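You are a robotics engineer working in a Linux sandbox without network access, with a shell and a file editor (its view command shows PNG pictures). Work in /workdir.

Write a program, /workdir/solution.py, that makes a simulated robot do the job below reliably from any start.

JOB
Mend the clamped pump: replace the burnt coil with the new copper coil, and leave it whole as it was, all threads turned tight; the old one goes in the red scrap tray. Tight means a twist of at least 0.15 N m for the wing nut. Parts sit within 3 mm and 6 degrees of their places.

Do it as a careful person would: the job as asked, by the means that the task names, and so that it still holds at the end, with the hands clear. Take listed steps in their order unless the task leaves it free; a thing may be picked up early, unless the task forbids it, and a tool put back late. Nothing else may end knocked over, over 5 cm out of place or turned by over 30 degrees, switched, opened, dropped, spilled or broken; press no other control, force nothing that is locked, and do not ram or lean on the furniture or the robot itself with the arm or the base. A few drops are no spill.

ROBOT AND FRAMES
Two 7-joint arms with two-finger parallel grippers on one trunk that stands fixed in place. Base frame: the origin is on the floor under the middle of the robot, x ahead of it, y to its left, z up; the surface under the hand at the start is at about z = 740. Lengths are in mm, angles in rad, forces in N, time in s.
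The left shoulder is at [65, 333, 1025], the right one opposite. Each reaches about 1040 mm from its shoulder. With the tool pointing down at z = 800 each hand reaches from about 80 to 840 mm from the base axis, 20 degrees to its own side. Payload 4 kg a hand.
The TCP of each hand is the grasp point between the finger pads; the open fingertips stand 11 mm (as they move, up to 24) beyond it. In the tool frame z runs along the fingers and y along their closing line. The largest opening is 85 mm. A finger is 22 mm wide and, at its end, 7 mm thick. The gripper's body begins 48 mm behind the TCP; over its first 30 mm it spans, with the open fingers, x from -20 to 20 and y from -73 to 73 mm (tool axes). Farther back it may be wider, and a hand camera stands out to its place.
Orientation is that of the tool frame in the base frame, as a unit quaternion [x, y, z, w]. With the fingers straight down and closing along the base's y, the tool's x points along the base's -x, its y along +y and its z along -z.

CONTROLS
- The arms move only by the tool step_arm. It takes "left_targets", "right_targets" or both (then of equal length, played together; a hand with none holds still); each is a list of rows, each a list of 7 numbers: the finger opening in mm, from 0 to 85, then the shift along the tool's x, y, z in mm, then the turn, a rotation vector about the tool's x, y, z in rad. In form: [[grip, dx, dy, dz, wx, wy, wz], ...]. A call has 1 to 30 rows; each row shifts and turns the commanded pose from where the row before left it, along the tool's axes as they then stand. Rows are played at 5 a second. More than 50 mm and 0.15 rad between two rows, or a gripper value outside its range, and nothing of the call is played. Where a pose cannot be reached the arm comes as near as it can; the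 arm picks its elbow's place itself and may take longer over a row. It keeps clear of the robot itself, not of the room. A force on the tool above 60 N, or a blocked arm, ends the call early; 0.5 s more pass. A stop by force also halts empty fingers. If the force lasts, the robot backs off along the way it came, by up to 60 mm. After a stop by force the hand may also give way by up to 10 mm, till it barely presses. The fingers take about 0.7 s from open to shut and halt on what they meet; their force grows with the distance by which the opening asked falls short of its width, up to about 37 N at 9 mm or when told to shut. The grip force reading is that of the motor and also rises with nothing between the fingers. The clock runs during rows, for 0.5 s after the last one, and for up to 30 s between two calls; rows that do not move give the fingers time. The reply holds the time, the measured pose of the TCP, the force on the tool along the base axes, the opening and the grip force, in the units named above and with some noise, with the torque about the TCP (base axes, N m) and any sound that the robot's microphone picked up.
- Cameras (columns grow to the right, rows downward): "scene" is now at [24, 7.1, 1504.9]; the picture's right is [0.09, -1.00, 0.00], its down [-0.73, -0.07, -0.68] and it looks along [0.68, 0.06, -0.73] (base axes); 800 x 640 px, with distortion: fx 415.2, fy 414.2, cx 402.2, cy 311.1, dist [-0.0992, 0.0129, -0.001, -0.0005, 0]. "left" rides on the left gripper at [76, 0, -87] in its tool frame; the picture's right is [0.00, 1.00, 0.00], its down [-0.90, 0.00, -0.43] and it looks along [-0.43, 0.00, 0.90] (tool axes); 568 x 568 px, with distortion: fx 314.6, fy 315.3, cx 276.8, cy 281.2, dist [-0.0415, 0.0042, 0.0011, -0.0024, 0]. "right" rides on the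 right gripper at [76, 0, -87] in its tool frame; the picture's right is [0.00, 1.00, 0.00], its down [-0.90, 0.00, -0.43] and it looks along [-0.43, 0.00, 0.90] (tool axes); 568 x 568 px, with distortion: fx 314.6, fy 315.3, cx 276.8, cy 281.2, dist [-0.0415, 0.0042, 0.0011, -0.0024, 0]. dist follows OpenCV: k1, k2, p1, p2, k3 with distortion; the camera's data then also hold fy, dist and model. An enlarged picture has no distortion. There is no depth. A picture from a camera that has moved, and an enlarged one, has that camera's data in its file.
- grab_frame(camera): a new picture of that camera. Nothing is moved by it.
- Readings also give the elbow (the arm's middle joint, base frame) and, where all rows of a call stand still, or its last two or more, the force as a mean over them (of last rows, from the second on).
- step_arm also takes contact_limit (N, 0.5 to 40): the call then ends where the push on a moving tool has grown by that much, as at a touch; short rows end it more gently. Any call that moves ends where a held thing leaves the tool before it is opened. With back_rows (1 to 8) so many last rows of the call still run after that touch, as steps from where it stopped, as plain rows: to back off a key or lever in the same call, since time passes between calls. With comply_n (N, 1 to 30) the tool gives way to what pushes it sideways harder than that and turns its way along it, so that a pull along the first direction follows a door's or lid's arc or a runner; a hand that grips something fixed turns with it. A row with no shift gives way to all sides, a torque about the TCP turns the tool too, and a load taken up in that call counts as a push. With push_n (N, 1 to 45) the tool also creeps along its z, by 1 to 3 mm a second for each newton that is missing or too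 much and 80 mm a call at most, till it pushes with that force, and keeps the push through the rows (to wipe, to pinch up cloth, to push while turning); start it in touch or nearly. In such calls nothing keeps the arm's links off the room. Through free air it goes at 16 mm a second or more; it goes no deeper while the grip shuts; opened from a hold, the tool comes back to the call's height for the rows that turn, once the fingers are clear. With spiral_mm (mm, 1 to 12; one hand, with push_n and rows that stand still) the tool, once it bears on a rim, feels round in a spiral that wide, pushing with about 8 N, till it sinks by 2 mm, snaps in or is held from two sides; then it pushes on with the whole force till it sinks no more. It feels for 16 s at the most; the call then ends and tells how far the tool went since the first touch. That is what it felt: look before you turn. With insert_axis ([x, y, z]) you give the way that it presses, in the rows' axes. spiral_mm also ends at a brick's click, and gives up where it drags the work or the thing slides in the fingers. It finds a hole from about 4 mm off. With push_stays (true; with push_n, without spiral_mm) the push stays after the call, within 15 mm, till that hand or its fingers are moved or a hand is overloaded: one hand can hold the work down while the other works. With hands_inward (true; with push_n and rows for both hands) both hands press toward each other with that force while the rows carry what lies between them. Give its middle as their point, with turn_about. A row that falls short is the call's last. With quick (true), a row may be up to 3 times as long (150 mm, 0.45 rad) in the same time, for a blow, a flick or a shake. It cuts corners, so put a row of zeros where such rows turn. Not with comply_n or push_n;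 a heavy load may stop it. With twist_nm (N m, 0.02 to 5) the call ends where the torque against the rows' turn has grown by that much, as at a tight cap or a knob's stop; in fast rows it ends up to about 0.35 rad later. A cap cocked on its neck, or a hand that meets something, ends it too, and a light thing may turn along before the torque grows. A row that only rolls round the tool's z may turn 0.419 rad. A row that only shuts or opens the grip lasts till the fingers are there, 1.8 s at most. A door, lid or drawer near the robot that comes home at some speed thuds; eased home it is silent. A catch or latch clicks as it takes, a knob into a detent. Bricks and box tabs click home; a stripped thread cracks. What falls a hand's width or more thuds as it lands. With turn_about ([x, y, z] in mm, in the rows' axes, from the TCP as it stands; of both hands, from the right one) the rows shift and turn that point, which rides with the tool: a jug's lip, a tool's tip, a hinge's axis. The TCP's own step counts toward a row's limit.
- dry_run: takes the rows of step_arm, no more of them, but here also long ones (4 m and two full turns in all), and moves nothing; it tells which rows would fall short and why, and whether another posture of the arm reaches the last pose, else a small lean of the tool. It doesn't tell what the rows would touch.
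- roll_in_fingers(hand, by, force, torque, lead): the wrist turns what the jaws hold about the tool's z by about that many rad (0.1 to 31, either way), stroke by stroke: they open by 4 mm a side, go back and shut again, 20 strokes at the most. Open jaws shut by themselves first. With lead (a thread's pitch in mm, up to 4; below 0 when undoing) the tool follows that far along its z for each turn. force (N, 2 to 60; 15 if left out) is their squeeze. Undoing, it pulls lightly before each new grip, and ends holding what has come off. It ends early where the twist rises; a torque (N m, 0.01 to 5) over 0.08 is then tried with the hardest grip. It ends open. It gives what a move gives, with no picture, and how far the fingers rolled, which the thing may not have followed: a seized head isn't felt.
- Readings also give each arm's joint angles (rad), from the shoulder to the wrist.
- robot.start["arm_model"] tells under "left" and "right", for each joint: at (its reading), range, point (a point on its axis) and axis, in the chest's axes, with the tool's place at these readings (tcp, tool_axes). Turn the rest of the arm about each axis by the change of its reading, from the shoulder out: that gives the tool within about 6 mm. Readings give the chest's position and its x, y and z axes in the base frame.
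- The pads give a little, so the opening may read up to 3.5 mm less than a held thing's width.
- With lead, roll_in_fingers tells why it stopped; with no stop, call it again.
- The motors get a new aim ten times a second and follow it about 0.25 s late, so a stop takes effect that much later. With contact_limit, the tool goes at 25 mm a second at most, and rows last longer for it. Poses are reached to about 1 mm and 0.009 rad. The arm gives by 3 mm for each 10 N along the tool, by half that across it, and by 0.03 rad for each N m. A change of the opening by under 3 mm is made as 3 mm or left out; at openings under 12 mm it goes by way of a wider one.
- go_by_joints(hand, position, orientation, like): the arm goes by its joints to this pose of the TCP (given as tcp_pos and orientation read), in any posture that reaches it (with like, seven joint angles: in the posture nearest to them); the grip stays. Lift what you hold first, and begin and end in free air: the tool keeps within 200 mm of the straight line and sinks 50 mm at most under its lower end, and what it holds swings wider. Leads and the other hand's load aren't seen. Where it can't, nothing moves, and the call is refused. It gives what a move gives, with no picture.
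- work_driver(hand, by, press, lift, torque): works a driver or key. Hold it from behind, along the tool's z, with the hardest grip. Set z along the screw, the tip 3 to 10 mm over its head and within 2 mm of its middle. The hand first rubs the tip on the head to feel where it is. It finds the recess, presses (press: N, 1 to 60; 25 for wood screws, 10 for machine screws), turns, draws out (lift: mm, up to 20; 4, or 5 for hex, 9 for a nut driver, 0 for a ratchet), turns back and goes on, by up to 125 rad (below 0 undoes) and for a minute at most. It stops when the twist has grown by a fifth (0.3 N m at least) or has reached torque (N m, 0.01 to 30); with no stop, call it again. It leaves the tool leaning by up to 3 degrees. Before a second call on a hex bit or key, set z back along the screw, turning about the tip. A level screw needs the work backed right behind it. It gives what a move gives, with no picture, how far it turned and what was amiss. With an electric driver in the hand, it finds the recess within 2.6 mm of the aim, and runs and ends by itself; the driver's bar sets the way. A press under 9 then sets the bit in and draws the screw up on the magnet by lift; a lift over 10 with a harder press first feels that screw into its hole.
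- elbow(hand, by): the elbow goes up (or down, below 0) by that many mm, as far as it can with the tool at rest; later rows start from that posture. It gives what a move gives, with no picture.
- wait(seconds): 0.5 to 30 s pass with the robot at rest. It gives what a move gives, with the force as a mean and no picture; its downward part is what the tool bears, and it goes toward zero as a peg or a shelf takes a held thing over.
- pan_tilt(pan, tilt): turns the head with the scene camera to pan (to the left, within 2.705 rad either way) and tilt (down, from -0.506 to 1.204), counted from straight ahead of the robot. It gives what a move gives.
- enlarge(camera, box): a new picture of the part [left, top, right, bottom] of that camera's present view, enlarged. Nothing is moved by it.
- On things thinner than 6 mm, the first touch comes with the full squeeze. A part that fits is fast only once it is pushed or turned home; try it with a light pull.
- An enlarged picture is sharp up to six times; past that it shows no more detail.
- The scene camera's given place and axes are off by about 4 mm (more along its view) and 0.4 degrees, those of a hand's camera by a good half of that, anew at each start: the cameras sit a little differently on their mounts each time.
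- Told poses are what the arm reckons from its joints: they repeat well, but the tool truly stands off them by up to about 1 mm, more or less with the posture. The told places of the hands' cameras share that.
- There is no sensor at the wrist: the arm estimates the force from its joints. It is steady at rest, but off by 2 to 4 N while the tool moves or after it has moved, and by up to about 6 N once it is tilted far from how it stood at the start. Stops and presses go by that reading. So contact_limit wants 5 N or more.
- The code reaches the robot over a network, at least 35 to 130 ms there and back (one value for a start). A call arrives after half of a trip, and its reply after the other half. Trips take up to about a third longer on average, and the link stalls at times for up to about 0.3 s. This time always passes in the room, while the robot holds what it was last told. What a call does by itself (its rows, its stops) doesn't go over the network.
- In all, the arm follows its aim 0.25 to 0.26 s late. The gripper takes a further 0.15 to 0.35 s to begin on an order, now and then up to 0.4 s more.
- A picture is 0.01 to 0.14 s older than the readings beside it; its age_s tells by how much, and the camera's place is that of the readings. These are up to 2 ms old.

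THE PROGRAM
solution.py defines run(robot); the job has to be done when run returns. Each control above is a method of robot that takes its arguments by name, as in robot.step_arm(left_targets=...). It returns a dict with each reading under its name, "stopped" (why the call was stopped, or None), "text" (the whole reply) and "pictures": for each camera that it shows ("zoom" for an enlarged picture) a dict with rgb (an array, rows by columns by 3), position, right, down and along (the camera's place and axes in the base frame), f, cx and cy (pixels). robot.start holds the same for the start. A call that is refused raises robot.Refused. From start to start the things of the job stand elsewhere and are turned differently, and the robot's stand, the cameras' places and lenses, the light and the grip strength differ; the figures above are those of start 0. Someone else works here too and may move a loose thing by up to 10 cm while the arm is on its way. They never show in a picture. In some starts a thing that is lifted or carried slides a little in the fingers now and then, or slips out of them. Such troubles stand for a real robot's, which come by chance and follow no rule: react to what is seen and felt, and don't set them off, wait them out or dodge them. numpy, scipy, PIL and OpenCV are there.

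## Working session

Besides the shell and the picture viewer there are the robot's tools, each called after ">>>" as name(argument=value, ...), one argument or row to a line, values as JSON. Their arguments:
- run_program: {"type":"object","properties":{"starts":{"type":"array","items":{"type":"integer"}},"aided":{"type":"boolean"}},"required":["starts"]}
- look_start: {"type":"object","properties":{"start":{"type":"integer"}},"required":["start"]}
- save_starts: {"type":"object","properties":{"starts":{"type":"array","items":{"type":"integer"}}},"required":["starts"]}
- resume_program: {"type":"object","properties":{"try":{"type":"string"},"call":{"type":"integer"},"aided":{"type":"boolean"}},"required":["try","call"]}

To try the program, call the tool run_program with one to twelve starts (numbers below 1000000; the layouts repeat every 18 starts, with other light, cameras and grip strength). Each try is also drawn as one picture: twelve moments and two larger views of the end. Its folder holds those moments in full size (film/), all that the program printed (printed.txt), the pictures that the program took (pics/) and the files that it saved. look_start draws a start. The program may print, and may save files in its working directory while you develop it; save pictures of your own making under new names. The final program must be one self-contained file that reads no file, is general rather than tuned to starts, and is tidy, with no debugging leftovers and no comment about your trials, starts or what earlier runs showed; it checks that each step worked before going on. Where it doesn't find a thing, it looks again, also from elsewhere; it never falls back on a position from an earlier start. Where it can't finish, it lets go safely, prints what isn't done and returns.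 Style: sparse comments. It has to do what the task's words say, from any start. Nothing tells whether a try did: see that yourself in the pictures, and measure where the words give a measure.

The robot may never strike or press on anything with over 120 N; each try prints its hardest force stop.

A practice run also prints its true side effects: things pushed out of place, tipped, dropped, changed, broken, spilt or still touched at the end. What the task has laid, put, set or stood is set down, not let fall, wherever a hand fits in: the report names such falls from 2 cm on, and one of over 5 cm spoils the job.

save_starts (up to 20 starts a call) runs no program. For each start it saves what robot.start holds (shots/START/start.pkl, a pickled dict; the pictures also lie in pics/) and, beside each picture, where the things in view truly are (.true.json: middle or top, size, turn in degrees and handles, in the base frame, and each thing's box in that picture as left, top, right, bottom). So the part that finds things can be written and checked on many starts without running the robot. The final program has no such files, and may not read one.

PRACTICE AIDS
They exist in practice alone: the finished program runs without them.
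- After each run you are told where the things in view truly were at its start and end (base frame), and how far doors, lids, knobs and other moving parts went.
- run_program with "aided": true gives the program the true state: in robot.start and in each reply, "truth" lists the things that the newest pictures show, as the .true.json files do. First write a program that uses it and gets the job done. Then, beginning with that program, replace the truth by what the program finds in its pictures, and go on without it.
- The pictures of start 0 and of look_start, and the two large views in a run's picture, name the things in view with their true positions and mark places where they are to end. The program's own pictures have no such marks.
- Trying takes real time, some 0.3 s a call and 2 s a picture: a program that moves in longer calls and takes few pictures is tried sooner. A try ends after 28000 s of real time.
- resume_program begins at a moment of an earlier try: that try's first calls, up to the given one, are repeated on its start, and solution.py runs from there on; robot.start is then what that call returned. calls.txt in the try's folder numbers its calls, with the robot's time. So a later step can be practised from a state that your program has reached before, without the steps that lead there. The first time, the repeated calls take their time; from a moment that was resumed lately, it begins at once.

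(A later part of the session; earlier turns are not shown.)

```bash
cd /workdir && cat src/3_arm.py
```

```text
# -------------------------------------------------------------------- arms

UPPER_ARM, FOREARM, WRIST, REACH = 420.8, 314.3, 309.5, 730.0
HAND_CAMERA = frame((76, 0, -87), np.c_[Y, (-0.902, 0, -0.431), (-0.431, 0, 0.902)])
STILL = [np.zeros(6)]


class Failure(Exception):
    """The job can't go on."""


class Mishap(Exception):
    """A step went wrong in a way that another attempt may mend."""


class Arm:
    def __init__(self, robot, side):
        self.robot, self.side, self.sign = robot, side, 1 if side == 'left' else -1
        base = robot.start['arm_model'][side]['point'][0]
        self.shoulder = np.array(robot.start['chest position']) + [base[0], base[1], 0]
        self.camera, self.calibrated = Camera(robot, side), False
        self.opening, self.load, self.resting = 85.0, None, False
        self.read(robot.start)

    def read(self, reply):
        axes = Rotation.from_quat(reply[self.side + '_orientation']).as_matrix()
        self.pose = frame(reply[self.side + '_tcp_pos'], axes)
        self.camera.pose = self.pose @ HAND_CAMERA
        self.width, self.moment = reply[self.side + '_grip_width'], np.array(reply[self.side + '_moment'])
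        self.joints = np.array(reply[self.side + '_joint angles'])
        if self.load:
            self.load.pose = self.pose @ self.load.in_hand
            if self.width < 0.5 * self.load.grip.width:
                part, self.load = self.load, None
                part.place = None
                raise Mishap(f'the {part.name} slipped out of the fingers')

    def body(self):
        return hand_shape(round(min(self.width, 85)), False), self.pose

    def wrist(self, pose):
        return pose[:3, 3] - WRIST * pose[:3, 2] - self.shoulder

    def bearing(self, pose):
        return np.arctan2(*self.wrist(pose)[1::-1])

    def posture(self, pose):
        """The joint angles for a pose with the elbow up, or None where there are none."""
        wrist, bearing, tool = self.wrist(pose), self.bearing(pose), pose[:3, 2]
        span = norm(wrist)
        if not 290 < span < REACH:
            return None
        bend = np.arccos((span ** 2 - UPPER_ARM ** 2 - FOREARM ** 2) / (2 * UPPER_ARM * FOREARM))
        lift = np.arccos(wrist[2] / span) - np.arctan2(FOREARM * np.sin(bend), UPPER_ARM + FOREARM * np.cos(bend))
        ahead, hinge = np.array([[np.cos(bearing), np.sin(bearing), 0], [-np.sin(bearing), np.cos(bearing), 0]])
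        forearm = ahead * np.sin(lift + bend) + Z * np.cos(lift + bend)
        pivot = unit(np.cross(forearm, tool))
        swivel, nod = angle_about(forearm, hinge, pivot), np.arccos(forearm @ tool)
        roll = angle_about(tool, pivot, -pose[:3, 1])
        if abs(swivel) > 1.7 or not 0.3 < nod < 1.97 or abs(roll) > 2.85:
            return None
        return np.array([-self.sign * bearing, lift, 0, bend, self.sign * swivel, nod, self.sign * roll])

    def within_reach(self, pose):
        """The pose, drawn level toward the shoulder as far as it has to be."""
        wrist = self.wrist(pose)
        excess = norm(wrist[:2]) - np.sqrt(max((REACH - 2) ** 2 - wrist[2] ** 2, 0))
        return frame(-max(excess, 0) * unit(wrist * [1, 1, 0])) @ pose

    def toward(self, pose, vector):
        """The pose shifted by as much of the vector as stays within reach."""
        for share in np.linspace(1, 0, 41):
            if norm(self.wrist(pose) + share * vector) < REACH:
                break
        return frame(share * vector) @ pose

    def play(self, rows, **options):
        """Play rows of shifts and turns; tells why they were cut short, if they were."""
        for i in range(0, len(rows), 30):
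            targets = [[float(v) for v in (self.opening, *row)] for row in rows[i:i + 30]]
            reply = self.robot.step_arm(**{self.side + '_targets': targets}, **options)
            self.read(reply)
            if reply['stopped']:
                return reply['stopped']
        return None

    def rows_to(self, target, step):
        """A straight way to a pose, turning round the way that the wrist allows."""
        axes, shift = self.pose[:3, :3], target[:3, 3] - self.pose[:3, 3]
        normal = np.cross(axes[:, 2], target[:3, 2])
        swing = unit(normal) * np.arctan2(norm(normal), axes[:, 2] @ target[:3, 2])
        roll = angle_about(target[:3, 2], turn(swing) @ axes[:, 0], target[:3, 0])
        joints = self.posture(target)
        if joints is not None:
            wanted = self.sign * (joints[6] - self.joints[6]) + self.bearing(self.pose) - self.bearing(target)
            roll = wanted + wrap(roll - wanted)
        count = int(max(1, np.ceil(norm(shift) / step), np.ceil((norm(swing) + abs(roll)) / 0.145)))
        way = [turn(swing * t) @ axes @ turn(Z * roll * t) for t in np.linspace(0, 1, count + 1)]
        return [np.r_[a.T @ shift / count, rotvec(a.T @ b)] for a, b in zip(way, way[1:])]

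    def rows_by(self, vector, step):
        count = int(max(1, np.ceil(norm(vector) / step)))
        return [np.r_[vector @ self.pose[:3, :3] / count, 0, 0, 0]] * count

    @staticmethod
    def rows_round(angle, step=0.4):
        count = int(max(1, np.ceil(abs(angle) / step)))
        return [np.r_[0, 0, 0, 0, 0, angle / count]] * count

    def error(self, target):
        """How far the tool is from a pose, counting a turn by what it does to a held part."""
        return norm(target[:3, 3] - self.pose[:3, 3]) + 30 * norm(rotvec(inv(self.pose) @ target))

    def move(self, target, step=40.0, **options):
        self.resting = False
        if self.play(self.rows_to(target, step), **options):
            raise Mishap(f'the {self.side} hand met something on its way')

    def settle(self, target, tolerance=0.7, **options):
        for _ in range(4):
            if self.error(target) > tolerance:
                self.move(target, 10.0, **options)
        if self.error(target) > 5:
            raise Mishap(f'the {self.side} hand fell short of its aim')

    def open_to(self, opening):
        if opening != self.opening:
            self.opening, self.load = opening, None
            self.play(STILL)

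    def back_off(self):
        self.move(self.toward(self.pose, -70 * self.pose[:3, 2]), 15.0)

    def jump(self, target):
        """Go by the joints, high in free air, so that the elbow ends up; by rows where no such way is found."""
        target = self.within_reach(target)
        joints, self.resting = self.posture(target), False
        try:
            self.read(self.robot.go_by_joints(
                hand=self.side, position=target[:3, 3].tolist(), like=None if joints is None else joints.tolist(),
                orientation=Rotation.from_matrix(target[:3, :3]).as_quat().tolist()))
        except self.robot.Refused:
            self.move(target)

    def facing(self, point, roll):
        """The upright tool pose at a point with the wrist rolled so far from its middle."""
        return frame(point, downward(self.bearing(frame(point, downward(0))) + PI - roll))
```

```bash
cd /workdir && sed -n 1,470p src/4_job.py
```

```text
# ------------------------------------------------------------------- parts

BENCH_LEVEL = 740.0
THREAD_PITCH, THREAD_TURNS, WING = 1.0, 6.1, 3.2
STROKE_END, TIGHT = 1.7, 0.15
SEEN, CLEARLY_SEEN, ATTEMPTS = 0.4, 0.52, 20
FLAT, ASKEW = (4, 4, 0.2, 0.002, 0.002, 0.1), (3, 3, 2.5, 0.07, 0.07, 0.08)
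ALONG_X, ALONG_Y = (PI / 2, -PI / 2), (0.0, PI)
HALF_TURN = frame(axes=turn(Z * PI))
PAD = np.array([(x, 0, -z) for x in fan(12.5, 1.25) for z in np.r_[-1:4:0.45, 4.5:28:1.3]])
PAD_INSET = np.minimum(11 - np.abs(PAD[:, 0]), -PAD[:, 2])
PAD_CORE = PAD_INSET > 1


class Grip:
    """A way to hold a part: the fingers shut round a point of it, and their tips reach on by depth.

    Its flaw is a cost for a poor hold; with a low grip the tips touch what the part lies on.
    """

    def __init__(self, width, opening, point, depth, axes, flaw=0.0):
        self.width, self.opening, self.point, self.flaw, self.low = width, opening, point, flaw, False
        self.pose = frame(point - axes[:, 2] * (fingertip(width) - depth), axes)


class Kind:
    """What is known of a sort of part.

    Its sides are the lean and roll, in degrees, of the ways it may lie; from a lean below steady it rights itself.
    """

    def __init__(self, shape, tint, grips=(), sides=(), symmetric=True, body=None, steady=0.5):
        self.shape, self.tint, self.grips, self.steady = shape, tint, grips, steady
        self.sides = [turn(X * tilt) @ turn(Z * roll) for tilt, roll in np.radians(sides)]
        self.symmetric, self.body = symmetric, body or shape


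def usual_grips(width, opening, height, depth, yaws, pitches=(0.0,)):
    return [Grip(width, opening, Z * height, depth, downward(yaw, pitch)) for yaw in yaws for pitch in pitches]


COIL_GRIPS = usual_grips(38, 56, 19, 5, ALONG_X, fan(0.4, 0.2)) + usual_grips(34, 52, 19, 5, ALONG_Y, fan(0.4, 0.2))
KINDS = {
    'tray': Kind(TRAY, 'red', body=TRAY_WALLS),
    'coil': Kind(COIL, 'red', COIL_GRIPS, [(90, 0), (90, 90)], body=COIL_BODY),
    'burnt': Kind(BURNT_COIL, 'dark', COIL_GRIPS, [(90, 0), (90, 90)], body=COIL_BODY),
    'bridge': Kind(BRIDGE, 'blue', usual_grips(34, 56, 4.5, 3, ALONG_X), [(15, 0), (15, 90), (35, 90), (90, 0)]),
    'ring': Kind(RING, 'red', usual_grips(53, 68, 4, 2.5, ALONG_X + ALONG_Y), [(15, 0)]),
    'housing': Kind(HOUSING, 'dark', usual_grips(56, 75, 27, 9, ALONG_X),
                    [(26, 0), (180, 0)] + [(tilt, roll) for tilt in (58, 90, 147) for roll in (75, 90, 105)],
                    steady=0.25),
    'cover': Kind(COVER, 'pale', usual_grips(28, 50, 34, 8, ALONG_X + ALONG_Y),
                  [(28, 52), (28, 128), (132, 39), (132, 141), (180, 0)]
                  + [(tilt, roll) for tilt in (90, 120) for roll in range(-120, -59, 15)], symmetric=False),
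    'nut': Kind(NUT, 'pale', usual_grips(WING, 18, 14, 2.8, ALONG_Y),
                [(90, 0), (90, 17), (90, -17), (105, 0), (120, 0), (68, 38), (68, -38), (46, 90), (180, 0)],
                steady=0.66),
}


class Part:
    """A loose thing.

    Its seat is in the pump's frame, and entry is how far above that it first meets the pump.
    Its place is 'seat', 'pump' (on it, but not seated), 'bench', 'tray', 'hand' or None (lost).
    """

    def __init__(self, name, kind, seat=None, entry=0.0):
        self.name, self.kind, self.shape = name, KINDS[kind], KINDS[kind].shape
        self.seat, self.entry = frame(seat or (0, 0, 0)), entry
        self.place = 'seat' if seat else None
        self.pose = self.in_hand = self.grip = None
        self.unscrewed, self.slack, self.tried = 0.0, False, []

    @property
    def middle(self):
        return apply(self.pose, self.shape.middle)

    def bottom(self, pose):
        return apply(pose, self.kind.body.points)[:, 2].min()

    def found_at(self, pose, place):
        """Of two poses that look alike, the one that is turned less from the last is taken."""
        poses = [pose, pose @ HALF_TURN] if self.kind.symmetric else [pose]
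        last = pose if self.pose is None else self.pose
        self.pose, self.place = min(poses, key=lambda other: norm(rotvec(inv(last) @ other))), place

    def pinch(self, tips):
        """The grip that comes of shutting the fingers with their tips at a pose; None if it would twist the part."""
        pad, line = apply(tips, PAD), tips[:3, 1]
        faces = [40 - self.kind.body.entry(pad + 40 * s * line, -s * line[None], 0).min(0) for s in BOTH]
        back, front = (face[PAD_CORE].max() for face in faces)
        if not 2 < back + front < 70:
            return None
        a, b = (PAD[PAD_CORE & (face > face[PAD_CORE].max() - 0.4)] for face in faces)
        skew = norm(np.maximum(a.min(0) - b.max(0), b.min(0) - a.max(0)).clip(0)) / (back + front)
        brink = faces[0].max() + faces[1].max() - back - front
        if skew > 0.33 or brink > 3:
            return None
        middle = (a.mean(0) + b.mean(0)) * Z / 2 + Y * (front - back) / 2
        point = apply(tips, middle)
        inset = min(PAD_INSET[face > face[PAD_CORE].max() - 1.2].max() for face in faces)
        flaw = (4 * brink + 5 * skew + 10 / inset + 5 / np.sqrt(min(len(a), len(b)))
                + norm(point - self.shape.middle) / 15)
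        return Grip(back + front, round(back + front + 12), point, -middle[2], tips[:3, :3], flaw)

    def makeshift_grip(self, point, axes):
        """The deepest grip at a point of the part, with the tool at these axes; None if it is no good."""
        up, floor = self.pose[2, :3], self.bottom(self.pose)
        sag = np.abs(up @ axes[:, :2]) @ (11, self.shape.radius / 2 + 10)
        depth = min(10, (apply(self.pose, point)[2] - floor - sag - 0.3) / -(up @ axes[:, 2]))
        grip = self.pinch(frame(point + depth * axes[:, 2], axes))
        if grip is None:
            return None
        hands = [hand_shape(opening, False) for opening in (round(grip.width + 3), grip.opening)]
        height = min(apply(self.pose @ grip.pose, hand.points)[:, 2].min() for hand in hands) - floor
        points = apply(inv(grip.pose), self.kind.body.points[:800])
        grip.low = height < 1.2
        return grip if height > 0 and all(hand.gaps(points).min() > 0 for hand in hands) else None

    def makeshift_grips(self):
        """Grips at any slant, for a part that lies on its side, far away or hemmed in."""
        axes, rounds = self.pose[:3, :3], [turn(Z * angle) for angle in np.arange(24) * PI / 12]
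        lines = [axes @ spin @ X for spin in rounds]
        if lean(self.pose) > 0.3:
            lines += [spin @ unit(np.cross(Z, axes[:, 2])) for spin in rounds]
        grips = []
        for line in (line for line in lines if abs(line[2]) < 0.62):
            across = unit(np.cross(Z, line))
            for pitch, share in itertools.product(np.arange(-3, 4) * 0.28, (0.4, 0.8, 1.1, 1.45)):
                tool = axes.T @ np.c_[across, line, np.cross(across, line)] @ turn(Y * pitch)
                grips.append(self.makeshift_grip(Z * share * self.shape.middle[2], tool))
        return [grip for grip in grips if grip]

    def stance(self, in_hand):
        """How the part stands when it is let go: as nearly upright as the hand can tip it."""
        angle = slant(inv(in_hand)) * (abs(in_hand[1, 2]) < 0.7)
        axes = downward(0, np.clip(angle, -0.6, np.clip(angle - 0.3, 0.6, 1.2))) @ in_hand[:3, :3]
        pose = frame(axes=turn(-Z * heading(axes)) @ axes if lean(axes) > 0.25 else np.eye(3))
        return raised(pose, -self.bottom(pose))

    def drawback(self, grip):
        """The cost of a grip that is poor, leaves the part leaning, or is like one that has been tried."""
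        alike = sum(norm(rotvec(inv(old.pose) @ grip.pose)) < 0.4 for old in self.tried)
        angle = lean(self.stance(inv(grip.pose)))
        return grip.flaw + 3 * angle + 7 * (angle > self.kind.steady) + 1.5 * alike

    def held_well(self):
        slide = self.grip.pose @ self.in_hand
        return norm(apply(slide, self.grip.point) - self.grip.point) < 9 and norm(rotvec(slide)) < 0.2


# --------------------------------------------------------------------- job

class Job:
    def __init__(self, robot):
        self.robot, self.troubles = robot, (Failure, Mishap, robot.Refused)
        self.arms = [Arm(robot, 'left'), Arm(robot, 'right')]
        self.scene = Camera(robot, 'scene')
        self.nuts = [Part('right wing nut', 'nut', (0, -STUD_Y, 118), 9),
                     Part('left wing nut', 'nut', (0, STUD_Y, 118), 9)]
        self.cover = Part('cover', 'cover', (0, 0, 112), 15)
        self.ring = Part('seal ring', 'ring', (0, 0, 104.3), 21)
        self.housing = Part('rotor housing', 'housing', (0, 0, 73), 31)
        self.bridge = Part('terminal bridge', 'bridge', (0, 0, 62), 28)
        self.burnt = Part('burnt coil', 'burnt', (0, -LEG_Y, 24), 66)
        self.sound = Part('sound coil', 'coil', (0, LEG_Y, 24))
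        self.new = Part('new coil', 'coil', entry=66)
        self.tray = Part('scrap tray', 'tray')
        self.parts = [*self.nuts, self.cover, self.housing, self.bridge, self.burnt, self.sound, self.new, self.tray]
        self.pump = self.bare = self.clutter = None
        self.level = BENCH_LEVEL
        self.assemblies = {}

    # ---- what is where

    def assembly(self, without=None):
        """The stand with the parts that sit on it, as one shape; the nuts are left out."""
        seated = [p for p in self.parts if p.place == 'seat' and p is not without and p not in self.nuts]
        key = tuple((p.shape, p.seat[1, 3]) for p in seated)
        if key not in self.assemblies:
            self.assemblies[key] = joined([(STAND, np.eye(4))] + [(p.shape, p.seat) for p in seated])
        return self.assemblies[key]

    def loose(self, without=None):
        return [(p.kind.body, p.pose) for p in self.parts if p is not without and p.pose is not None
                and p.place is not None and (p.place != 'seat' or p in self.nuts)]

    def others(self, part=None):
        return self.loose(part) + ([] if self.pump is None else [(self.assembly(part), self.pump)])

    def set_pump(self, pose):
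        self.pump = pose
        for part in self.parts:
            if part.place == 'seat':
                part.pose = raised(pose @ part.seat, THREAD_PITCH * part.unscrewed)

    def over_pump(self, points):
        return (np.abs(apply(inv(self.pump), points)[..., :2]) < (55, 85)).all(-1)

    def floor(self, points):
        """The height of what lies under points: the bench, the pump's plate or the tray's floor."""
        height = self.level + PLATE * self.over_pump(points)
        if self.tray.place is None:
            return height
        return height + TRAY_FLOOR * (np.abs(apply(inv(self.tray.pose), points)[..., :2]) < (60, 45)).all(-1)

    def standing(self, part, pose):
        floor = self.level if part is self.tray else self.floor(apply(pose, part.shape.middle))
        return raised(pose, floor - part.bottom(pose))

    def grounded(self, shot, part, pose):
        """A picture tells little of distance, so a part is slid along the line of sight till it rests."""
        points, sight = apply(pose, part.kind.body.points), apply(pose, part.shape.middle) - shot.eye
        rise = np.max(self.floor(points) - points[:, 2])
        return frame(sight * rise / sight[2]) @ pose if -70 < rise * part.shape.radius < 160 else pose

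    def clearance(self, pose):
        """How far a part has to be lifted from a pose to be free of the pump."""
        return (self.level + STUD_TOP + 8 - pose[2, 3]) * self.over_pump(pose[:3, 3])

    def shot(self, arm, point=None, radius=None):
        return arm.camera.shot(point, radius, [arm.body()])

    # ---- seeing

    def candidates(self, wide, part, tried):
        """Where a picture has a part's colour; new things on what was bare bench come first."""
        around = (self.pump if part.pose is None else part.pose)[:2, 3]
        height, radius = self.level + max(part.shape.middle[2], PLATE + 1), part.shape.radius
        plan = Plan(wide, height)
        mask = tinted(plan.rgb, part.kind.tint) & plan.shown & (norm(Plan.POINTS - around, axis=2) < 480)
        for shift in grid(3, 4):
            points = np.c_[Plan.POINTS[mask], np.full(mask.sum(), height)] + shift
            mask[mask] = ~wide.blocked(points, self.others(part))

        doubts = [(norm(place - around) + 250 * (not self.bare[Plan.cells(place)]) + 800 * max(0, 0.45 - density)
                   + 200 * sum(norm(place - old) < radius for old in tried), place)
                  for place, density in plan.patches(mask, 1.2 * radius, 0.08)]
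        return [np.r_[place, height] for _, place in sorted(doubts, key=rank)[:7]]

    def fit(self, shot, part, poses, shifts, step, play, keep=4):
        """Match a part; if its two ends differ, the other way round is tried too."""
        best = match(shot, part.shape, poses, shifts, step, play, self.others(part), keep=keep)
        if not part.kind.symmetric:
            other = match(shot, part.shape, [best[1] @ HALF_TURN], grid(1, 1), step, play, self.others(part), keep=1)
            best = max(best, other, key=rank)
        return best

    def review(self, wide):
        """Measure the larger things on the bench anew; a falling part may have nudged them."""
        for part in self.parts:
            if (part.place == 'bench' and part not in self.nuts and lean(part.pose) < 0.05
                    and wide.scale(part.middle) > 0.8 and wide.inside(wide.project(part.middle), 40)):
                poses = [spun(part.pose, angle) for angle in fan(0.2, 0.1)]
                merit, pose = self.fit(wide, part, poses, grid(10, 2), 2, FLAT)
                if merit > CLEARLY_SEEN:
                    part.pose = pose

    def hunt(self, camera, blockers, part, tried):
        """Look closely at the likely places of a part; gives the merit and the pose of the best fit."""
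        radius, step = part.shape.radius, max(1.5, part.shape.radius / 20)
        turns = np.arange(0, 2 * PI, 2 * step / radius)
        upright = (turns[turns < PI] if part.kind.symmetric else turns, [np.eye(3)])
        stances = [(FLAT, *upright)]
        if part.pose is not None and part.kind.sides:
            stances += [(ASKEW, *upright), (ASKEW, turns, part.kind.sides)]
        best, wide = (0.0, None), camera.shot(blockers=blockers)
        self.review(wide)
        for point in self.candidates(wide, part, tried):
            tried.append(point[:2])
            shot = camera.shot(point, 1.6 * radius + 25, blockers)
            shifts = grid(0.5 * radius + 15, step)
            shifts[:, 2] = (self.floor(point + shifts) - self.floor(point)) * (part is not self.tray)
            for play, angles, sides in stances:
                if best[0] < 0.72:
                    poses = [self.standing(part, frame(point, turn(Z * angle) @ side) @ frame(-part.shape.middle))
                             for angle in angles for side in sides]
                    best = max(best, self.fit(shot, part, poses, shifts, step, play, keep=8), key=rank)
            if best[0] > CLEARLY_SEEN:
                break
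        return best

    def hover(self, arm, roll=0.0):
        self.bring(arm)
        self.travel(arm, arm.within_reach(arm.facing(apply(self.pump, 200 * Z), roll * arm.sign)))

    def hunt_on_pump(self, arm, part):
        """Look for a part on or over its seat, where it may sit askew."""
        self.hover(arm, 1.5)
        self.refit_pump(arm)
        seat = self.pump @ part.seat
        middle = apply(seat, part.shape.middle)
        shot = self.shot(arm, middle + Z * part.entry / 2, part.shape.radius + part.entry / 2 + 15)
        turns = fan(0.35, 0.07) if part in (self.cover, self.housing) else fan(PI / 2, 0.12)
        poses = [nudged(spun(seat, angle), 0, tilt, middle) for tilt in grid(0.24, 0.12) for angle in turns]
        shifts = np.concatenate([grid(8, 2) + Z * height for height in np.arange(-2, part.entry + 5, 2)])
        return self.fit(shot, part, poses, shifts, 2.0, ASKEW, keep=12)

    def search(self, part):
        """Find a part that isn't where it was thought to be, from one place after another."""
        around = self.pump if part.pose is None else part.pose
        offsets = [(0, 0), (-110, 0), (90, 0), (0, 200), (0, -200), (-200, 250), (-200, -250), (100, 160), (100, -160)]
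        part.place, best, tried = None, (SEEN, None, None), []
        if part is self.housing:  # a fall may have shaken the ring off
            part.shape = BARE_HOUSING
        for i, offset in enumerate(offsets[2 * (part.pose is None):]):
            point = np.r_[around[:2, 3] + offset, self.level + 250]
            arm = min(self.arms, key=lambda a: norm(point - a.shoulder) + 200 * a.resting - 1e4 * bool(a.load))
            self.bring(arm)
            if not arm.load:
                arm.open_to(85.0)
            if i == 0 and part.pose is not None and part.entry and apart(around, self.pump @ part.seat) < 60:
                best = max(best, (*self.hunt_on_pump(arm, part), 'pump'), key=rank)
            if best[0] < CLEARLY_SEEN:
                self.travel(arm, arm.within_reach(arm.facing(point, (0, 1.3, -1.3)[i % 3])))
                best = max(best, (*self.hunt(arm.camera, [arm.body()], part, tried), 'bench'), key=rank)
            if best[0] > CLEARLY_SEEN:
                break
        if best[1] is None:
            raise Failure(f'the {part.name} is nowhere to be seen')
        part.found_at(*best[1:])
        if part not in self.nuts and self.seated(part):
            part.place = 'seat'

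    def seated(self, part):
        offset = inv(self.pump @ part.seat) @ part.pose
        yaw = wrap(2 * heading(offset)) / 2 if part.kind.symmetric else heading(offset)
        return norm(offset[:3, 3]) < 2.5 and lean(offset) < 0.05 and (abs(yaw) < 0.1 or part is self.ring)

    def find_pump(self):
        shape = self.assembly()
        plan = Plan(self.scene.shot(), self.level + 10)
        places = [place for place, _ in plan.patches(tinted(plan.rgb, 'blue'), 130, 0.08)]
        for place in sorted(places, key=lambda place: norm(place - (600, 0)))[:10]:
            shot = self.scene.shot(np.r_[place, self.level + 60], 170)
            poses = [frame((*place, self.level), turn(Z * angle)) for angle in np.arange(0, 2 * PI, PI / 30)]
            merit, pose = match(shot, shape, poses, grid(65, 3.5), 3.5, (5, 5, 2, 0.003, 0.003, 0.1), keep=6)
            if merit > SEEN:
                return pose
        return None

    def survey(self):
        for arm in self.arms:
            self.rest(arm)
        pan, tilt = self.robot.start['head pan, tilt']
        for swing in (0, 0.5, -0.5, 1.0, -1.0):
            if swing:
                self.robot.pan_tilt(pan=pan + swing, tilt=tilt)
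            pose = self.find_pump()
            if pose is not None:
                break
        else:
            raise Failure('the pump is nowhere to be seen')
        self.set_pump(pose)
        wide = self.scene.shot()
        plan = Plan(wide, self.level)
        self.bare = cv2.medianBlur(plan.bare(self.pump[:3, 3] - 150 * X).astype(np.uint8), 3)
        for part in (self.tray, self.new):
            merit, pose = self.hunt(self.scene, [], part, [])
            if merit > SEEN:
                part.found_at(pose, 'bench')
        self.clutter = (self.bare == 0) & plan.shown & (norm(Plan.POINTS - self.pump[:2, 3], axis=2) < 550)
        points = np.c_[Plan.POINTS[self.clutter], np.full(self.clutter.sum(), self.level)]
        self.clutter[self.clutter] = ~wide.blocked(points, self.others())
        for part in (self.tray, self.new):
            if part.place is None:
                self.search(part)

    def calibrate(self, arm):
        """Learn how the hand's camera sits from views of the pump from all sides."""
        arm.open_to(85.0)
        shape, shots = self.assembly(), []
        middle = apply(self.pump, 85 * Z)
        for roll, pitch in ((1.8, 0), (0, 0), (-1.8, 0), (-2.2, -0.5)):
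            tool = arm.facing(middle, roll * arm.sign) @ frame(axes=turn(Y * pitch))
            camera = tool @ HAND_CAMERA
            tool = frame(middle - 250 * camera[:3, 2] - camera[:3, 3]) @ tool
            self.travel(arm, arm.within_reach(raised(tool, max(0, self.headroom(arm, tool)))))
            arm.play(STILL)
            shots.append(self.shot(arm, middle, 125))
            poses = [spun(self.pump, angle) for angle in (0, -0.05, 0.05)]
            merit, pose = match(shots[-1], shape, poses, grid(16, 2), 2, (4, 4, 3, 0.003, 0.003, 0.05), self.loose())
            if merit < 0.8 * SEEN:
                raise Mishap('the pump does not show as it should')
            self.set_pump(pose)
        for shot in shots:
            shot.blockers += self.loose()
        arm.camera.mount, pose = calibrate(shots, shape, self.pump)
        self.set_pump(levelled(pose))
        self.level, arm.calibrated = pose[2, 3], True

    def refit_pump(self, arm, without=None):
        """The arm's error changes with its posture, so the pump is measured anew before work on it."""
        shot = self.shot(arm, apply(self.pump, 60 * Z), 115)
        shape = self.assembly(without)
        others = self.loose() + ([(without.shape, without.pose)] if without and without.place == 'seat' else [])
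        pose = refine(shot, shape, self.pump, (1.5, 1.5, 0.05, 0, 0, 0.003), 2.5, others)
        if agreement(shot, shape, pose, others) > SEEN:
            self.set_pump(frame(np.r_[pose[:2, 3], self.level], pose[:3, :3]))

    def look(self, arm, part):
        """Measure a part from where the hand is; False where it isn't there."""
        if part.place == 'seat':
            self.refit_pump(arm, part)
        shot = self.shot(arm, part.middle, part.shape.radius + 18)

        def near(pose, turns, reach, step, play):
            return self.fit(shot, part, [spun(pose, angle) for angle in turns], grid(reach, step), step, play)

        if part.place == 'seat' and part in self.nuts:
            best = near(part.pose, np.arange(0, PI, 0.08), 1, 1, (0.5, 0.5, 0.5, 0.005, 0.005, 0.1))
        elif part.place == 'seat':
            best = near(part.pose, [0], 3, 1, (1, 1, 0.5, 0.01, 0.01, 0.03))
        elif part.place == 'pump':
            best = near(part.pose, [0], 4, 1, ASKEW)
        else:
            best = (0.0, None)
            if lean(part.pose) < 0.3:
                best = near(self.standing(part, levelled(part.pose)), fan(0.3, 0.075), 15, 1.5, FLAT)
            if best[0] < 0.6 or lean(part.pose) > 0.03:
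                merit, pose = near(part.pose, fan(0.3, 0.075), 15, 1.5, ASKEW)
                best = max(best, (0.9 * merit, self.grounded(shot, part, pose)), key=rank)
        if best[0] > SEEN:
            part.pose = best[1]
        return best[0] > SEEN

    def look_at_load(self, arm):
        """Measure how the part lies in the fingers, where it may have slid or turned; True if it shows."""
        part, axes = arm.load, arm.pose[:3, :3]
        if part in self.nuts:  # the pads hide it
            return True
        gripped = arm.pose @ inv(part.grip.pose)
        shot = self.shot(arm, apply(gripped, part.shape.middle) + 8 * axes[:, 2], part.shape.radius + 18)
        shifts = grid(21, 1.5, axes[:, 0], axes[:, 2]) + 10 * axes[:, 2]
        twists = fan(0.25, 0.05) if part in (self.cover, self.housing) else [0]
        best = (SEEN, None)
        for spins in ([(0, a, b) for a in fan(0.25, 0.06) for b in twists], np.outer(fan(1.6, 0.06), Y)):
            poses = [nudged(gripped, 0, axes @ spin, apply(gripped, part.grip.point)) for spin in spins]
            fit = match(shot, part.shape, poses, shifts, 1.5, (1, 0.4, 1, 0.01, 0.03, 0.03), (), axes, keep=10)
            best = max(best, fit, key=rank)
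            if best[0] > CLEARLY_SEEN:
                break
        if best[1] is not None:
            part.pose, part.in_hand = best[1], inv(arm.pose) @ best[1]
        return best[1] is not None

    # ---- getting about

    def headroom(self, arm, tool):
        """How far a tool pose has to be raised for the hand and its load to pass over the pump."""
        lowest = apply(tool, hand_shape(round(min(arm.width, 85))).points)[:, 2].min()
        if arm.load:
            lowest = min(lowest, apply(tool @ arm.load.in_hand, arm.load.shape.points)[:, 2].min())
        return self.level + (self.assembly().points[:, 2].max() if self.pump is not None else 200) + 12 - lowest

    def travel(self, arm, target):
        """Go to a pose by a way that leads over all things on the bench, with room for a load to slide."""
        way = [target]
        if apart(arm.pose, target) + 80 * norm(rotvec(inv(arm.pose) @ target)) > 15:
            up, down = (Z * max(0, self.headroom(arm, pose) + 18 * bool(arm.load)) for pose in (arm.pose, target))
            way = [arm.toward(arm.pose, up), arm.within_reach(frame(up) @ arm.pose),
                   arm.within_reach(frame(down) @ target), arm.toward(target, down), target]
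        for pose in way:
            if arm.error(pose) > 4:
                low = self.headroom(arm, pose) > 1 and pose[2, 3] < arm.pose[2, 3]
                arm.move(pose, 15.0 if low else 25.0 if arm.load else 40.0)
        arm.settle(target, 3.0)
```

```bash
cd /workdir && sed -n 471,940p src/4_job.py
```

```text
    def rise(self, arm):
        if self.pump is not None:
            lift = max(0, self.headroom(arm, arm.pose))
            self.travel(arm, arm.toward(arm.pose, Z * lift))
            self.travel(arm, arm.within_reach(raised(arm.pose, max(0, self.headroom(arm, arm.pose)) + 70)))

    def rest(self, arm):
        if not arm.resting:
            self.rise(arm)
            arm.jump(arm.facing(np.array([270, 520 * arm.sign, self.level + 340]), 0.0))
            arm.resting = True

    def bring(self, arm):
        """Make an arm ready for work, with the other one out of its way."""
        for other in self.arms:
            if other is not arm:
                self.rest(other)
        if not arm.load and (arm.resting or abs(arm.joints[2]) > 0.7):
            self.rise(arm)
            arm.jump(arm.facing(np.r_[self.pump[:2, 3] - (150, -60 * arm.sign), self.level + 290], 0.0))
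        if not arm.calibrated:
            self.calibrate(arm)

    # ---- planning

    def spots(self, part):
        """Costs and poses of free places on the bench, if it can be off the ways of other loads."""
        radius, hub = part.shape.radius, self.pump[:2, 3]

        def distance(pose):
            return norm(Plan.POINTS - pose[:2, 3], axis=2)

        def room(mask):
            return cv2.distanceTransform(np.uint8(mask), cv2.DIST_L2, 5) * Plan.CELL

        free = (room(self.bare) > radius + 30) & (distance(self.pump) > 150 + radius) & (distance(self.pump) < 450)
        cost = (distance(self.pump @ part.seat) / 100 + np.maximum(0, 120 - room(~self.clutter)) / 40
                + np.maximum(0, Plan.POINTS[..., 0] - hub[0] + 40) / 40)
        for shape, pose in self.loose(part):
            free &= distance(pose) > radius + shape.radius + 35
            way = unit(pose[:2, 3] - hub)
            along, aside = (Plan.POINTS - hub) @ way, (Plan.POINTS - hub) @ (way[1], -way[0])
            cost += 0.8 * ((along > 0) & (np.abs(aside) < 0.7 * (radius + shape.radius)) & (apart(pose, self.pump) > 90))
            if lean(pose) > 0.3 or part.place == 'bench':
                cost += np.maximum(0, 160 - distance(pose)) / 40
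        places = []
        while free.any() and len(places) < 16:
            places.append((cost[free].min(), Plan.POINTS[free][np.argmin(cost[free])]))
            free &= norm(Plan.POINTS - places[-1][1], axis=2) > 55
        return [(cost + 0.2 * abs(angle), frame((*place, self.level), turn(Z * (heading(self.pump) + angle))))
                for cost, place in places for angle in np.arange(-3, 5) * PI / 4]

    def goals(self, part, place):
        """Costs and poses that would do for a part at a place."""
        if place == 'seat':
            count = 8 if part in (*self.nuts, self.ring) else 2 if part is self.new else 1
            return [(0.0, spun(self.pump @ part.seat, 2 * PI * i / count)) for i in range(count)]
        if place == 'tray':
            return [(norm(offset) / 20, self.tray.pose @ frame(offset + TRAY_FLOOR * Z, turn(Z * angle)))
                    for offset in grid(15, 15) for angle in np.arange(12) * PI / 6]
        return self.spots(part)

    def strain(self, arm, part, grip, tool, pose):
        """The cost of holding a part at a pose with the tool at another; infinite where that can't be done."""
        stations = [tool, tool @ frame(-45 * Z), raised(tool, max(self.clearance(pose), 45))]
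        postures = [arm.posture(station) for station in stations]
        if tool[2, 2] > -0.3 or any(joints is None for joints in postures) or (arm.wrist(tool) + arm.shoulder)[0] < 250:
            return np.inf
        hand = hand_shape(grip.opening)
        points = apply(tool, hand.points)
        room = np.min(points[:, 2] + 0.1 * hand.points[:, 2].clip(-120, 0)) - self.level + 4
        for (shape, at), back in itertools.product(self.others(part), (0, 35, 70) if tool[2, 2] > -0.95 else (0,)):
            local = inv(at) @ tool @ frame(-back * Z)
            near = apply(local, hand.points)
            near = near[norm(near - shape.middle, axis=1) < shape.radius + 25]
            if len(near) and room > 1:
                thing = apply(inv(local), shape.points[:1200])
                room = min(room, shape.gaps(near).min(), np.min(hand.gaps(thing) + 0.3 * (thing[:, 2] + 60).clip(-50, 0)))
        if room < 1:
            return np.inf
        return (max(0, max(norm(arm.wrist(station)) for station in stations) - 705) / 12
                + 2 * max(0, abs(postures[0][6]) - 2.2) + 3 * np.arccos(min(1, -tool[2, 2])) + max(0, 5 - room) / 4
                + min(6, 60 * np.mean(self.clutter[Plan.cells(points)] & (points[:, 2] < self.level + 160))))

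    def best_goal(self, arm, part, grip, in_hand, goals, limit=np.inf):
        stance, best = part.stance(in_hand), (limit, None)
        for cost, goal in sorted(goals, key=rank):
            if cost < best[0]:
                goal = goal @ stance
                best = min(best, (cost + self.strain(arm, part, grip, goal @ inv(in_hand), goal), goal), key=rank)
        return best

    def plan(self, part, grips, goals):
        """The arm and the grip that bring a part to one of the goals most easily, or None."""
        starts = [(self.strain(arm, part, grip, part.pose @ grip.pose, part.pose) + drawback
                   + arm.resting + 2 * (not arm.calibrated), arm, grip)
                  for grip, drawback in zip(grips, map(part.drawback, grips)) for arm in self.arms]
        least, choice = np.inf, None
        for i, (cost, arm, grip) in enumerate(sorted(starts, key=rank)):
            if cost < least and (i < 24 or not choice):
                rest, goal = self.best_goal(arm, part, grip, inv(grip.pose), goals, least - cost)
                if goal is not None:
                    least, choice = cost + rest, (arm, grip)
        return choice

    def relays(self, part, place):
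        """Places on the bench, the cheaper where an arm that serves the goal can take the part from them."""
        goals = self.goals(part, place)
        arms = [arm for arm in self.arms if any(
            self.best_goal(arm, part, grip, inv(grip.pose), goals)[1] is not None for grip in part.kind.grips)]
        return [(cost + 10 * all(norm(arm.wrist(frame(pose[:3, 3] + 100 * Z, downward(0)))) > 690 for arm in arms), pose)
                for cost, pose in self.spots(part)]

    # ---- handling

    def release(self, arm, grip):
        """Open and back off; a part that may tip over is first given just enough room to settle."""
        if grip.flaw and 9 < arm.width < grip.opening - 7:
            arm.open_to(arm.width + 4)
        arm.open_to(grip.opening)
        arm.back_off()

    def shut_on(self, arm, part, grip):
        arm.open_to(0.0)
        if abs(arm.width - grip.width) > (5 if grip.flaw and grip.width > 8 else 2.5):
            part.place = None if grip.flaw else part.place
            self.release(arm, grip)
            raise Mishap(f'the fingers missed the {part.name}')
        arm.load, part.grip, part.in_hand = part, grip, inv(grip.pose)

    def approach(self, arm, part, grip):
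        """Go up to a part and measure it; False where it lies so differently that a new plan is due."""
        self.bring(arm)
        expected, tool = part.pose.copy(), part.pose @ grip.pose
        arm.open_to(grip.opening)
        self.travel(arm, arm.toward(tool, -70 * tool[:3, 2]))
        if self.look(arm, part):
            return apart(part.pose, expected) < 12
        self.search(part)
        return False

    def take(self, arm, part, grip):
        """Grip a part and lift it; tells whether that was done."""
        planned = part.pose @ grip.pose
        if not self.approach(arm, part, grip):
            return False
        if grip.flaw:
            part.tried.append(grip)
        if grip.low:  # both tips have to reach the bench, however the part is now seen to lean
            tool = part.pose @ grip.pose
            spin = rotvec(planned @ inv(tool)) * (X + Y)
            grip.pose = inv(part.pose) @ nudged(tool, 0, spin, apply(part.pose, grip.point))
        if part in self.nuts and apart(part.pose, self.pump @ part.seat) < 3:
            self.unscrew(arm, part)
        else:
            tool = raised(part.pose @ grip.pose, 2 * grip.low)
            arm.settle(tool @ frame(-42 * Z), contact_limit=12)
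            arm.move(tool, 8.0, contact_limit=10)
            arm.settle(tool, 0.6 if grip.low else 1.2, contact_limit=10)
            if grip.low:
                arm.play(arm.rows_by(-8 * Z, 1), contact_limit=7)
                arm.play(arm.rows_by(Z * max(0, fingertip(grip.width) - fingertip(grip.opening) - 1), 2))
            self.shut_on(arm, part, grip)
        part.place = 'hand'
        if arm.play(arm.rows_by(Z * max(self.clearance(part.pose), 15), 5.0), contact_limit=20):
            raise Mishap(f'the {part.name} caught on something')
        return True

    def lower(self, arm, goal, limit):
        """Let the load down till it bears; tells how far above its goal it then is."""
        arm.play(arm.rows_by(Z * (goal[2, 3] - 4 - arm.load.pose[2, 3]), 2.5), contact_limit=limit)
        return arm.load.pose[2, 3] - goal[2, 3]

    def feel_in(self, arm, goal):
        """Feel round for the way in; tells how far above its goal the load then is."""
        arm.play(STILL * 5, push_n=7, spiral_mm=4, insert_axis=(-Z @ arm.pose[:3, :3]).tolist())
        return arm.load.pose[2, 3] - goal[2, 3]

    def let_go(self, arm, place):
        part = arm.load
        part.place = place if lean(part.pose) < part.kind.steady else None
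        part.pose = levelled(part.pose)
        self.release(arm, part.grip)

    def aim(self, arm, goals):
        part = arm.load
        goal = self.best_goal(arm, part, part.grip, part.in_hand, goals)[1]
        if goal is None:
            raise Mishap(f'the {part.name} cannot be brought to its place in this grip')
        return goal

    def set_down(self, arm, goals, place):
        part = arm.load
        goal = self.aim(arm, goals)
        self.travel(arm, arm.toward(goal @ inv(part.in_hand), Z * (70 if place == 'tray' else 40)))
        self.look_at_load(arm)
        if place == 'tray':
            if not self.look(arm, self.tray):
                self.search(self.tray)
            goal = self.aim(arm, self.goals(part, place))
            self.travel(arm, arm.toward(goal @ inv(part.in_hand), Z * 45))
        elif not part.held_well():
            goal = self.aim(arm, self.spots(part))
            self.travel(arm, arm.toward(goal @ inv(part.in_hand), Z * 20))
        arm.settle(raised(goal, 10) @ inv(part.in_hand), 2.0, contact_limit=8)
        if self.lower(arm, goal, 5) > 3 and self.lower(arm, goal, 9) > 5:
            self.bare[norm(Plan.POINTS - goal[:2, 3], axis=2) < 30] = 0
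            raise Mishap(f'something lies where the {part.name} was to go')
        self.let_go(arm, place)
        if part.place is None or not self.look(arm, part):
            self.search(part)

    def line_up(self, arm, goal):
        """Bring the load to just above where it enters the pump; gives the goal as it is seen from there."""
        part = arm.load
        seat = inv(self.pump) @ goal
        above = raised(goal, self.level + STUD_TOP + 10 - goal[2, 3]) @ inv(part.in_hand)
        self.travel(arm, arm.toward(above, Z * 20))
        if not self.look_at_load(arm) or not part.held_well():
            raise Mishap(f'the {part.name} has shifted in the fingers')
        self.refit_pump(arm)
        goal = self.pump @ seat
        arm.settle(raised(goal, self.level + STUD_TOP + 6 - goal[2, 3]) @ inv(part.in_hand), 1.5, contact_limit=8)
        arm.settle(raised(goal, part.entry + 5) @ inv(part.in_hand), 0.5, contact_limit=8)
        return goal

    def insert(self, arm):
        part = arm.load
        goal = self.line_up(arm, self.aim(arm, self.goals(part, 'seat')))
        gap = self.lower(arm, goal, 6)
        for _ in range(3):
            if gap > 1.5 and apart(part.pose, goal) < 4:
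                gap = self.feel_in(arm, goal)
        if gap > 3 or apart(part.pose, goal) > 4:
            arm.play(arm.rows_by(Z * (part.entry + 10 - gap), 5.0), contact_limit=25)
            raise Mishap(f'the {part.name} did not go home')
        self.let_go(arm, 'seat')
        part.pose = goal
        if not self.look(arm, part):
            self.search(part)

    # ---- wing nuts

    def grip_wings(self, arm, nut, way):
        """Take a nut on its stud afresh; tells how far the wrist can then turn it that way."""
        pose = frame(np.r_[nut.pose[:2, 3], self.level + nut.seat[2, 3] + THREAD_PITCH * max(nut.unscrewed, 0)],
                     turn(Z * heading(nut.pose)))
        options = [(arm.sign * joints[6], grip) for grip in nut.kind.grips
                   for joints in [arm.posture(pose @ grip.pose)] if joints is not None]
        if not options:
            raise Mishap('a wing nut is out of reach')
        roll, grip = min(options, key=lambda item: way * item[0])
        tool = pose @ grip.pose
        arm.open_to(grip.opening)
        back = sum(row[5] for row in arm.rows_to(tool, 40))
        arm.play(arm.rows_by(Z * (tool[2, 3] + 14 - arm.pose[2, 3]), 20) + STILL + arm.rows_round(back))
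        arm.settle(raised(tool, 14), 1.0)
        arm.move(tool, 5.0, contact_limit=10)
        self.shut_on(arm, nut, grip)
        return STROKE_END - way * roll

    def turn_nut(self, arm, angle, step, **options):
        nut, before = arm.load, arm.pose
        stopped = arm.play(arm.rows_round(angle, step), **options)
        turned = angle_about(-Z, before[:3, 0], arm.pose[:3, 0])
        nut.unscrewed -= (angle / 2 + wrap(turned - angle / 2)) / (2 * PI)
        return stopped

    def comes_off(self, arm):
        """Pull lightly at the held nut."""
        height = arm.pose[2, 3]
        arm.play(arm.rows_by(4 * Z, 2) + STILL)
        return arm.pose[2, 3] - height > 1.8

    def end_stroke(self, arm, start):
        """Let a nut go; half a turn has led the hand to the other side of the stud."""
        nut = arm.load
        arm.open_to(nut.grip.opening)
        nut.pose[:2, 3] = (start[:2, 3] + arm.pose[:2, 3]) / 2

    def unscrew(self, arm, nut):
        nut.slack = True
        while nut.unscrewed < 2 * THREAD_TURNS:
            room = self.grip_wings(arm, nut, -1)
            start = arm.pose
            self.turn_nut(arm, -room, 0.3)
            if nut.unscrewed > THREAD_TURNS / 2 and self.comes_off(arm):
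                return
            self.end_stroke(arm, start)
        raise Failure(f'the {nut.name} does not come off')

    def start_thread(self, arm):
        nut = arm.load
        goal = raised(self.pump @ nut.seat, THREAD_PITCH * THREAD_TURNS)
        tool = arm.facing((goal @ inv(nut.in_hand))[:3, 3], -STROKE_END)
        goal = self.line_up(arm, spun(goal, heading(tool @ nut.in_hand) - heading(goal)))
        for _ in range(3):
            gap = self.lower(arm, goal, 5)
            if gap > 1.5:
                gap = self.feel_in(arm, goal)
            if not -2 < gap < 6 or apart(nut.pose, goal) > 4.5:
                break
            nut.unscrewed, start = THREAD_TURNS, arm.pose
            self.turn_nut(arm, PI, 0.2, push_n=4)
            if not self.comes_off(arm):
                nut.slack = True
                return self.let_go(arm, 'seat')
            arm.move(raised(start, 5))
        arm.play(arm.rows_by(12 * Z, 4))
        raise Mishap(f'the {nut.name} did not take on its thread')

    def stroke(self, arm, nut):
        """Turn a nut on as far as the wrist goes; True once it twists back hard enough to part the fingers."""
        if nut.unscrewed < -2:
            raise Failure(f'the {nut.name} does not get tight')
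        room = self.grip_wings(arm, nut, 1)
        start, snug, parted = arm.pose, arm.width, False
        while room > 0.05:
            near, before = nut.unscrewed < 0.6, nut.unscrewed
            self.turn_nut(arm, min(room, 0.25 if near else PI / 2), 0.07 if near else 0.3, twist_nm=0.6)
            room -= max(0.05, 2 * PI * (before - nut.unscrewed))
            if arm.width > snug + (0.2 if parted else 1.2):
                return True
            parted = arm.width > snug + 0.2
        self.end_stroke(arm, start)
        return False

    def tighten(self, nut):
        """Turn a started nut tight; False if no hand can get at it."""
        choice = self.plan(nut, nut.kind.grips, self.goals(nut, 'seat'))
        if choice is None:
            return False
        arm, grip = choice
        while self.approach(arm, nut, grip) and nut.place == 'seat':
            while not self.stroke(arm, nut):
                pass
            loaded = arm.moment[2]
            arm.open_to(grip.opening)
            twist = loaded - arm.moment[2]
            if twist > 2 * TIGHT:
                arm.back_off()
                if nut.unscrewed > 1.5:  # it binds too early
                    return self.carry(nut, 'bench')
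                nut.slack, nut.unscrewed = False, 0.0
                print(f'The {nut.name} is tight at {twist:.2f} N m.')
                break
        return True

    # ---- the whole

    def carry(self, part, place):
        """Move a part to a place, or to the bench where no one grip serves both ends; False if none serves."""
        goals = self.goals(part, place)
        choice = self.plan(part, part.kind.grips, goals) if lean(part.pose) < 0.7 else None
        if choice is None:
            grips = part.makeshift_grips()
            choice = self.plan(part, grips, goals) if place == 'tray' else None
        if choice is None:
            place, goals = 'bench', self.relays(part, place)
            choice = self.plan(part, part.kind.grips + grips, goals)
        if choice is None:
            return False
        arm, grip = choice
        if self.take(arm, part, grip):
            if place != 'seat':
                self.set_down(arm, goals, place)
            elif part in self.nuts:
                self.start_thread(arm)
            else:
                self.insert(arm)
        return True

    def make_room(self, part):
        """Move the nearest loose part away from one that no hand can get at; else doubt what was seen."""
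        around = [p for p in self.parts if p.place in ('bench', 'pump') and p not in (part, self.tray)
                  and apart(p.pose, part.pose) < p.shape.radius + 110]
        if not any(self.carry(p, 'bench') for p in sorted(around, key=lambda p: apart(p.pose, part.pose))):
            part.place = None
            raise Mishap(f'no hand can get at the {part.name}')

    def free_hands(self):
        for arm in self.arms:
            if arm.load and arm.load.place == 'seat':
                self.let_go(arm, 'seat')
            elif arm.load:
                self.set_down(arm, self.spots(arm.load), 'bench')

    def deliver(self, part, place):
        for _ in range(ATTEMPTS):
            try:
                self.free_hands()
                for lost in self.parts:
                    if lost.place is None:
                        self.search(lost)
                if part.place == place and not (place == 'seat' and part.slack):
                    return part.tried.clear()
                if not (self.tighten(part) if part.place == place else self.carry(part, place)):
                    self.make_room(part)
            except (Mishap, self.robot.Refused) as mishap:
                print(f'Trying again: {mishap}.')
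        raise Failure(f'the {part.name} could not be brought to its place')

    def tell_coils(self):
        """See which of the two bared coils is the burnt one."""
        arm = min(self.arms, key=lambda a: a.resting)
        self.hover(arm)
        shot = self.shot(arm, apply(self.pump, 50 * Z), 70)
        shares = [shot.tint_share(COIL, part.pose, self.others(part)) for part in (self.burnt, self.sound)]
        if shares[0] > shares[1]:
            self.burnt.seat, self.sound.seat = self.sound.seat, self.burnt.seat
            self.set_pump(self.pump)
        self.new.seat = self.burnt.seat

    def check_housing(self):
        """The impeller and the seal ring ride on the housing, but a fall may have shaken them off."""
        self.housing.shape = BARE_HOUSING
        self.parts.append(self.ring)
        self.set_pump(self.pump)
        arm = min(self.arms, key=lambda a: a.resting)
        self.hover(arm, 1.5)
        if self.shot(arm, self.ring.middle, 40).tint_share(HUB, self.housing.pose) < 0.25:
            raise Failure('the impeller has fallen out')
        if not (self.look(arm, self.ring) and self.seated(self.ring)):
            self.ring.place = None
            self.deliver(self.ring, 'seat')

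    def steps(self):
        def moves(words, parts, place):
            return [(f'{words} the {part.name}', functools.partial(self.deliver, part, place)) for part in parts]

        return [('find the things', self.survey),
                *moves('take off', [*self.nuts, self.cover, self.housing, self.bridge], 'bench'),
                ('tell which coil is burnt', self.tell_coils),
                *moves('scrap', [self.burnt], 'tray'),
                *moves('fit', [self.new, self.bridge, self.housing], 'seat'),
                ('check the impeller and the seal ring', self.check_housing),
                *moves('fit', [self.cover, *self.nuts], 'seat')]

    def withdraw(self):
        """Leave with empty hands, whatever has happened."""
        for _ in range(3):
            with contextlib.suppress(*self.troubles):
                self.free_hands()
        for arm in self.arms:
            with contextlib.suppress(*self.troubles):
                if arm.load:
                    self.lower(arm, frame(Z * self.level), 6)
                    self.let_go(arm, None)
            with contextlib.suppress(*self.troubles):
                self.rest(arm)


def run(robot):
    job = Job(robot)
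    steps = job.steps()
    try:
        while steps:
            steps[0][1]()
            steps.pop(0)
    except job.troubles as trouble:
        print(f'Stopped: {trouble}. Not done: {"; ".join(name for name, _ in steps)}.')
    job.withdraw()
```

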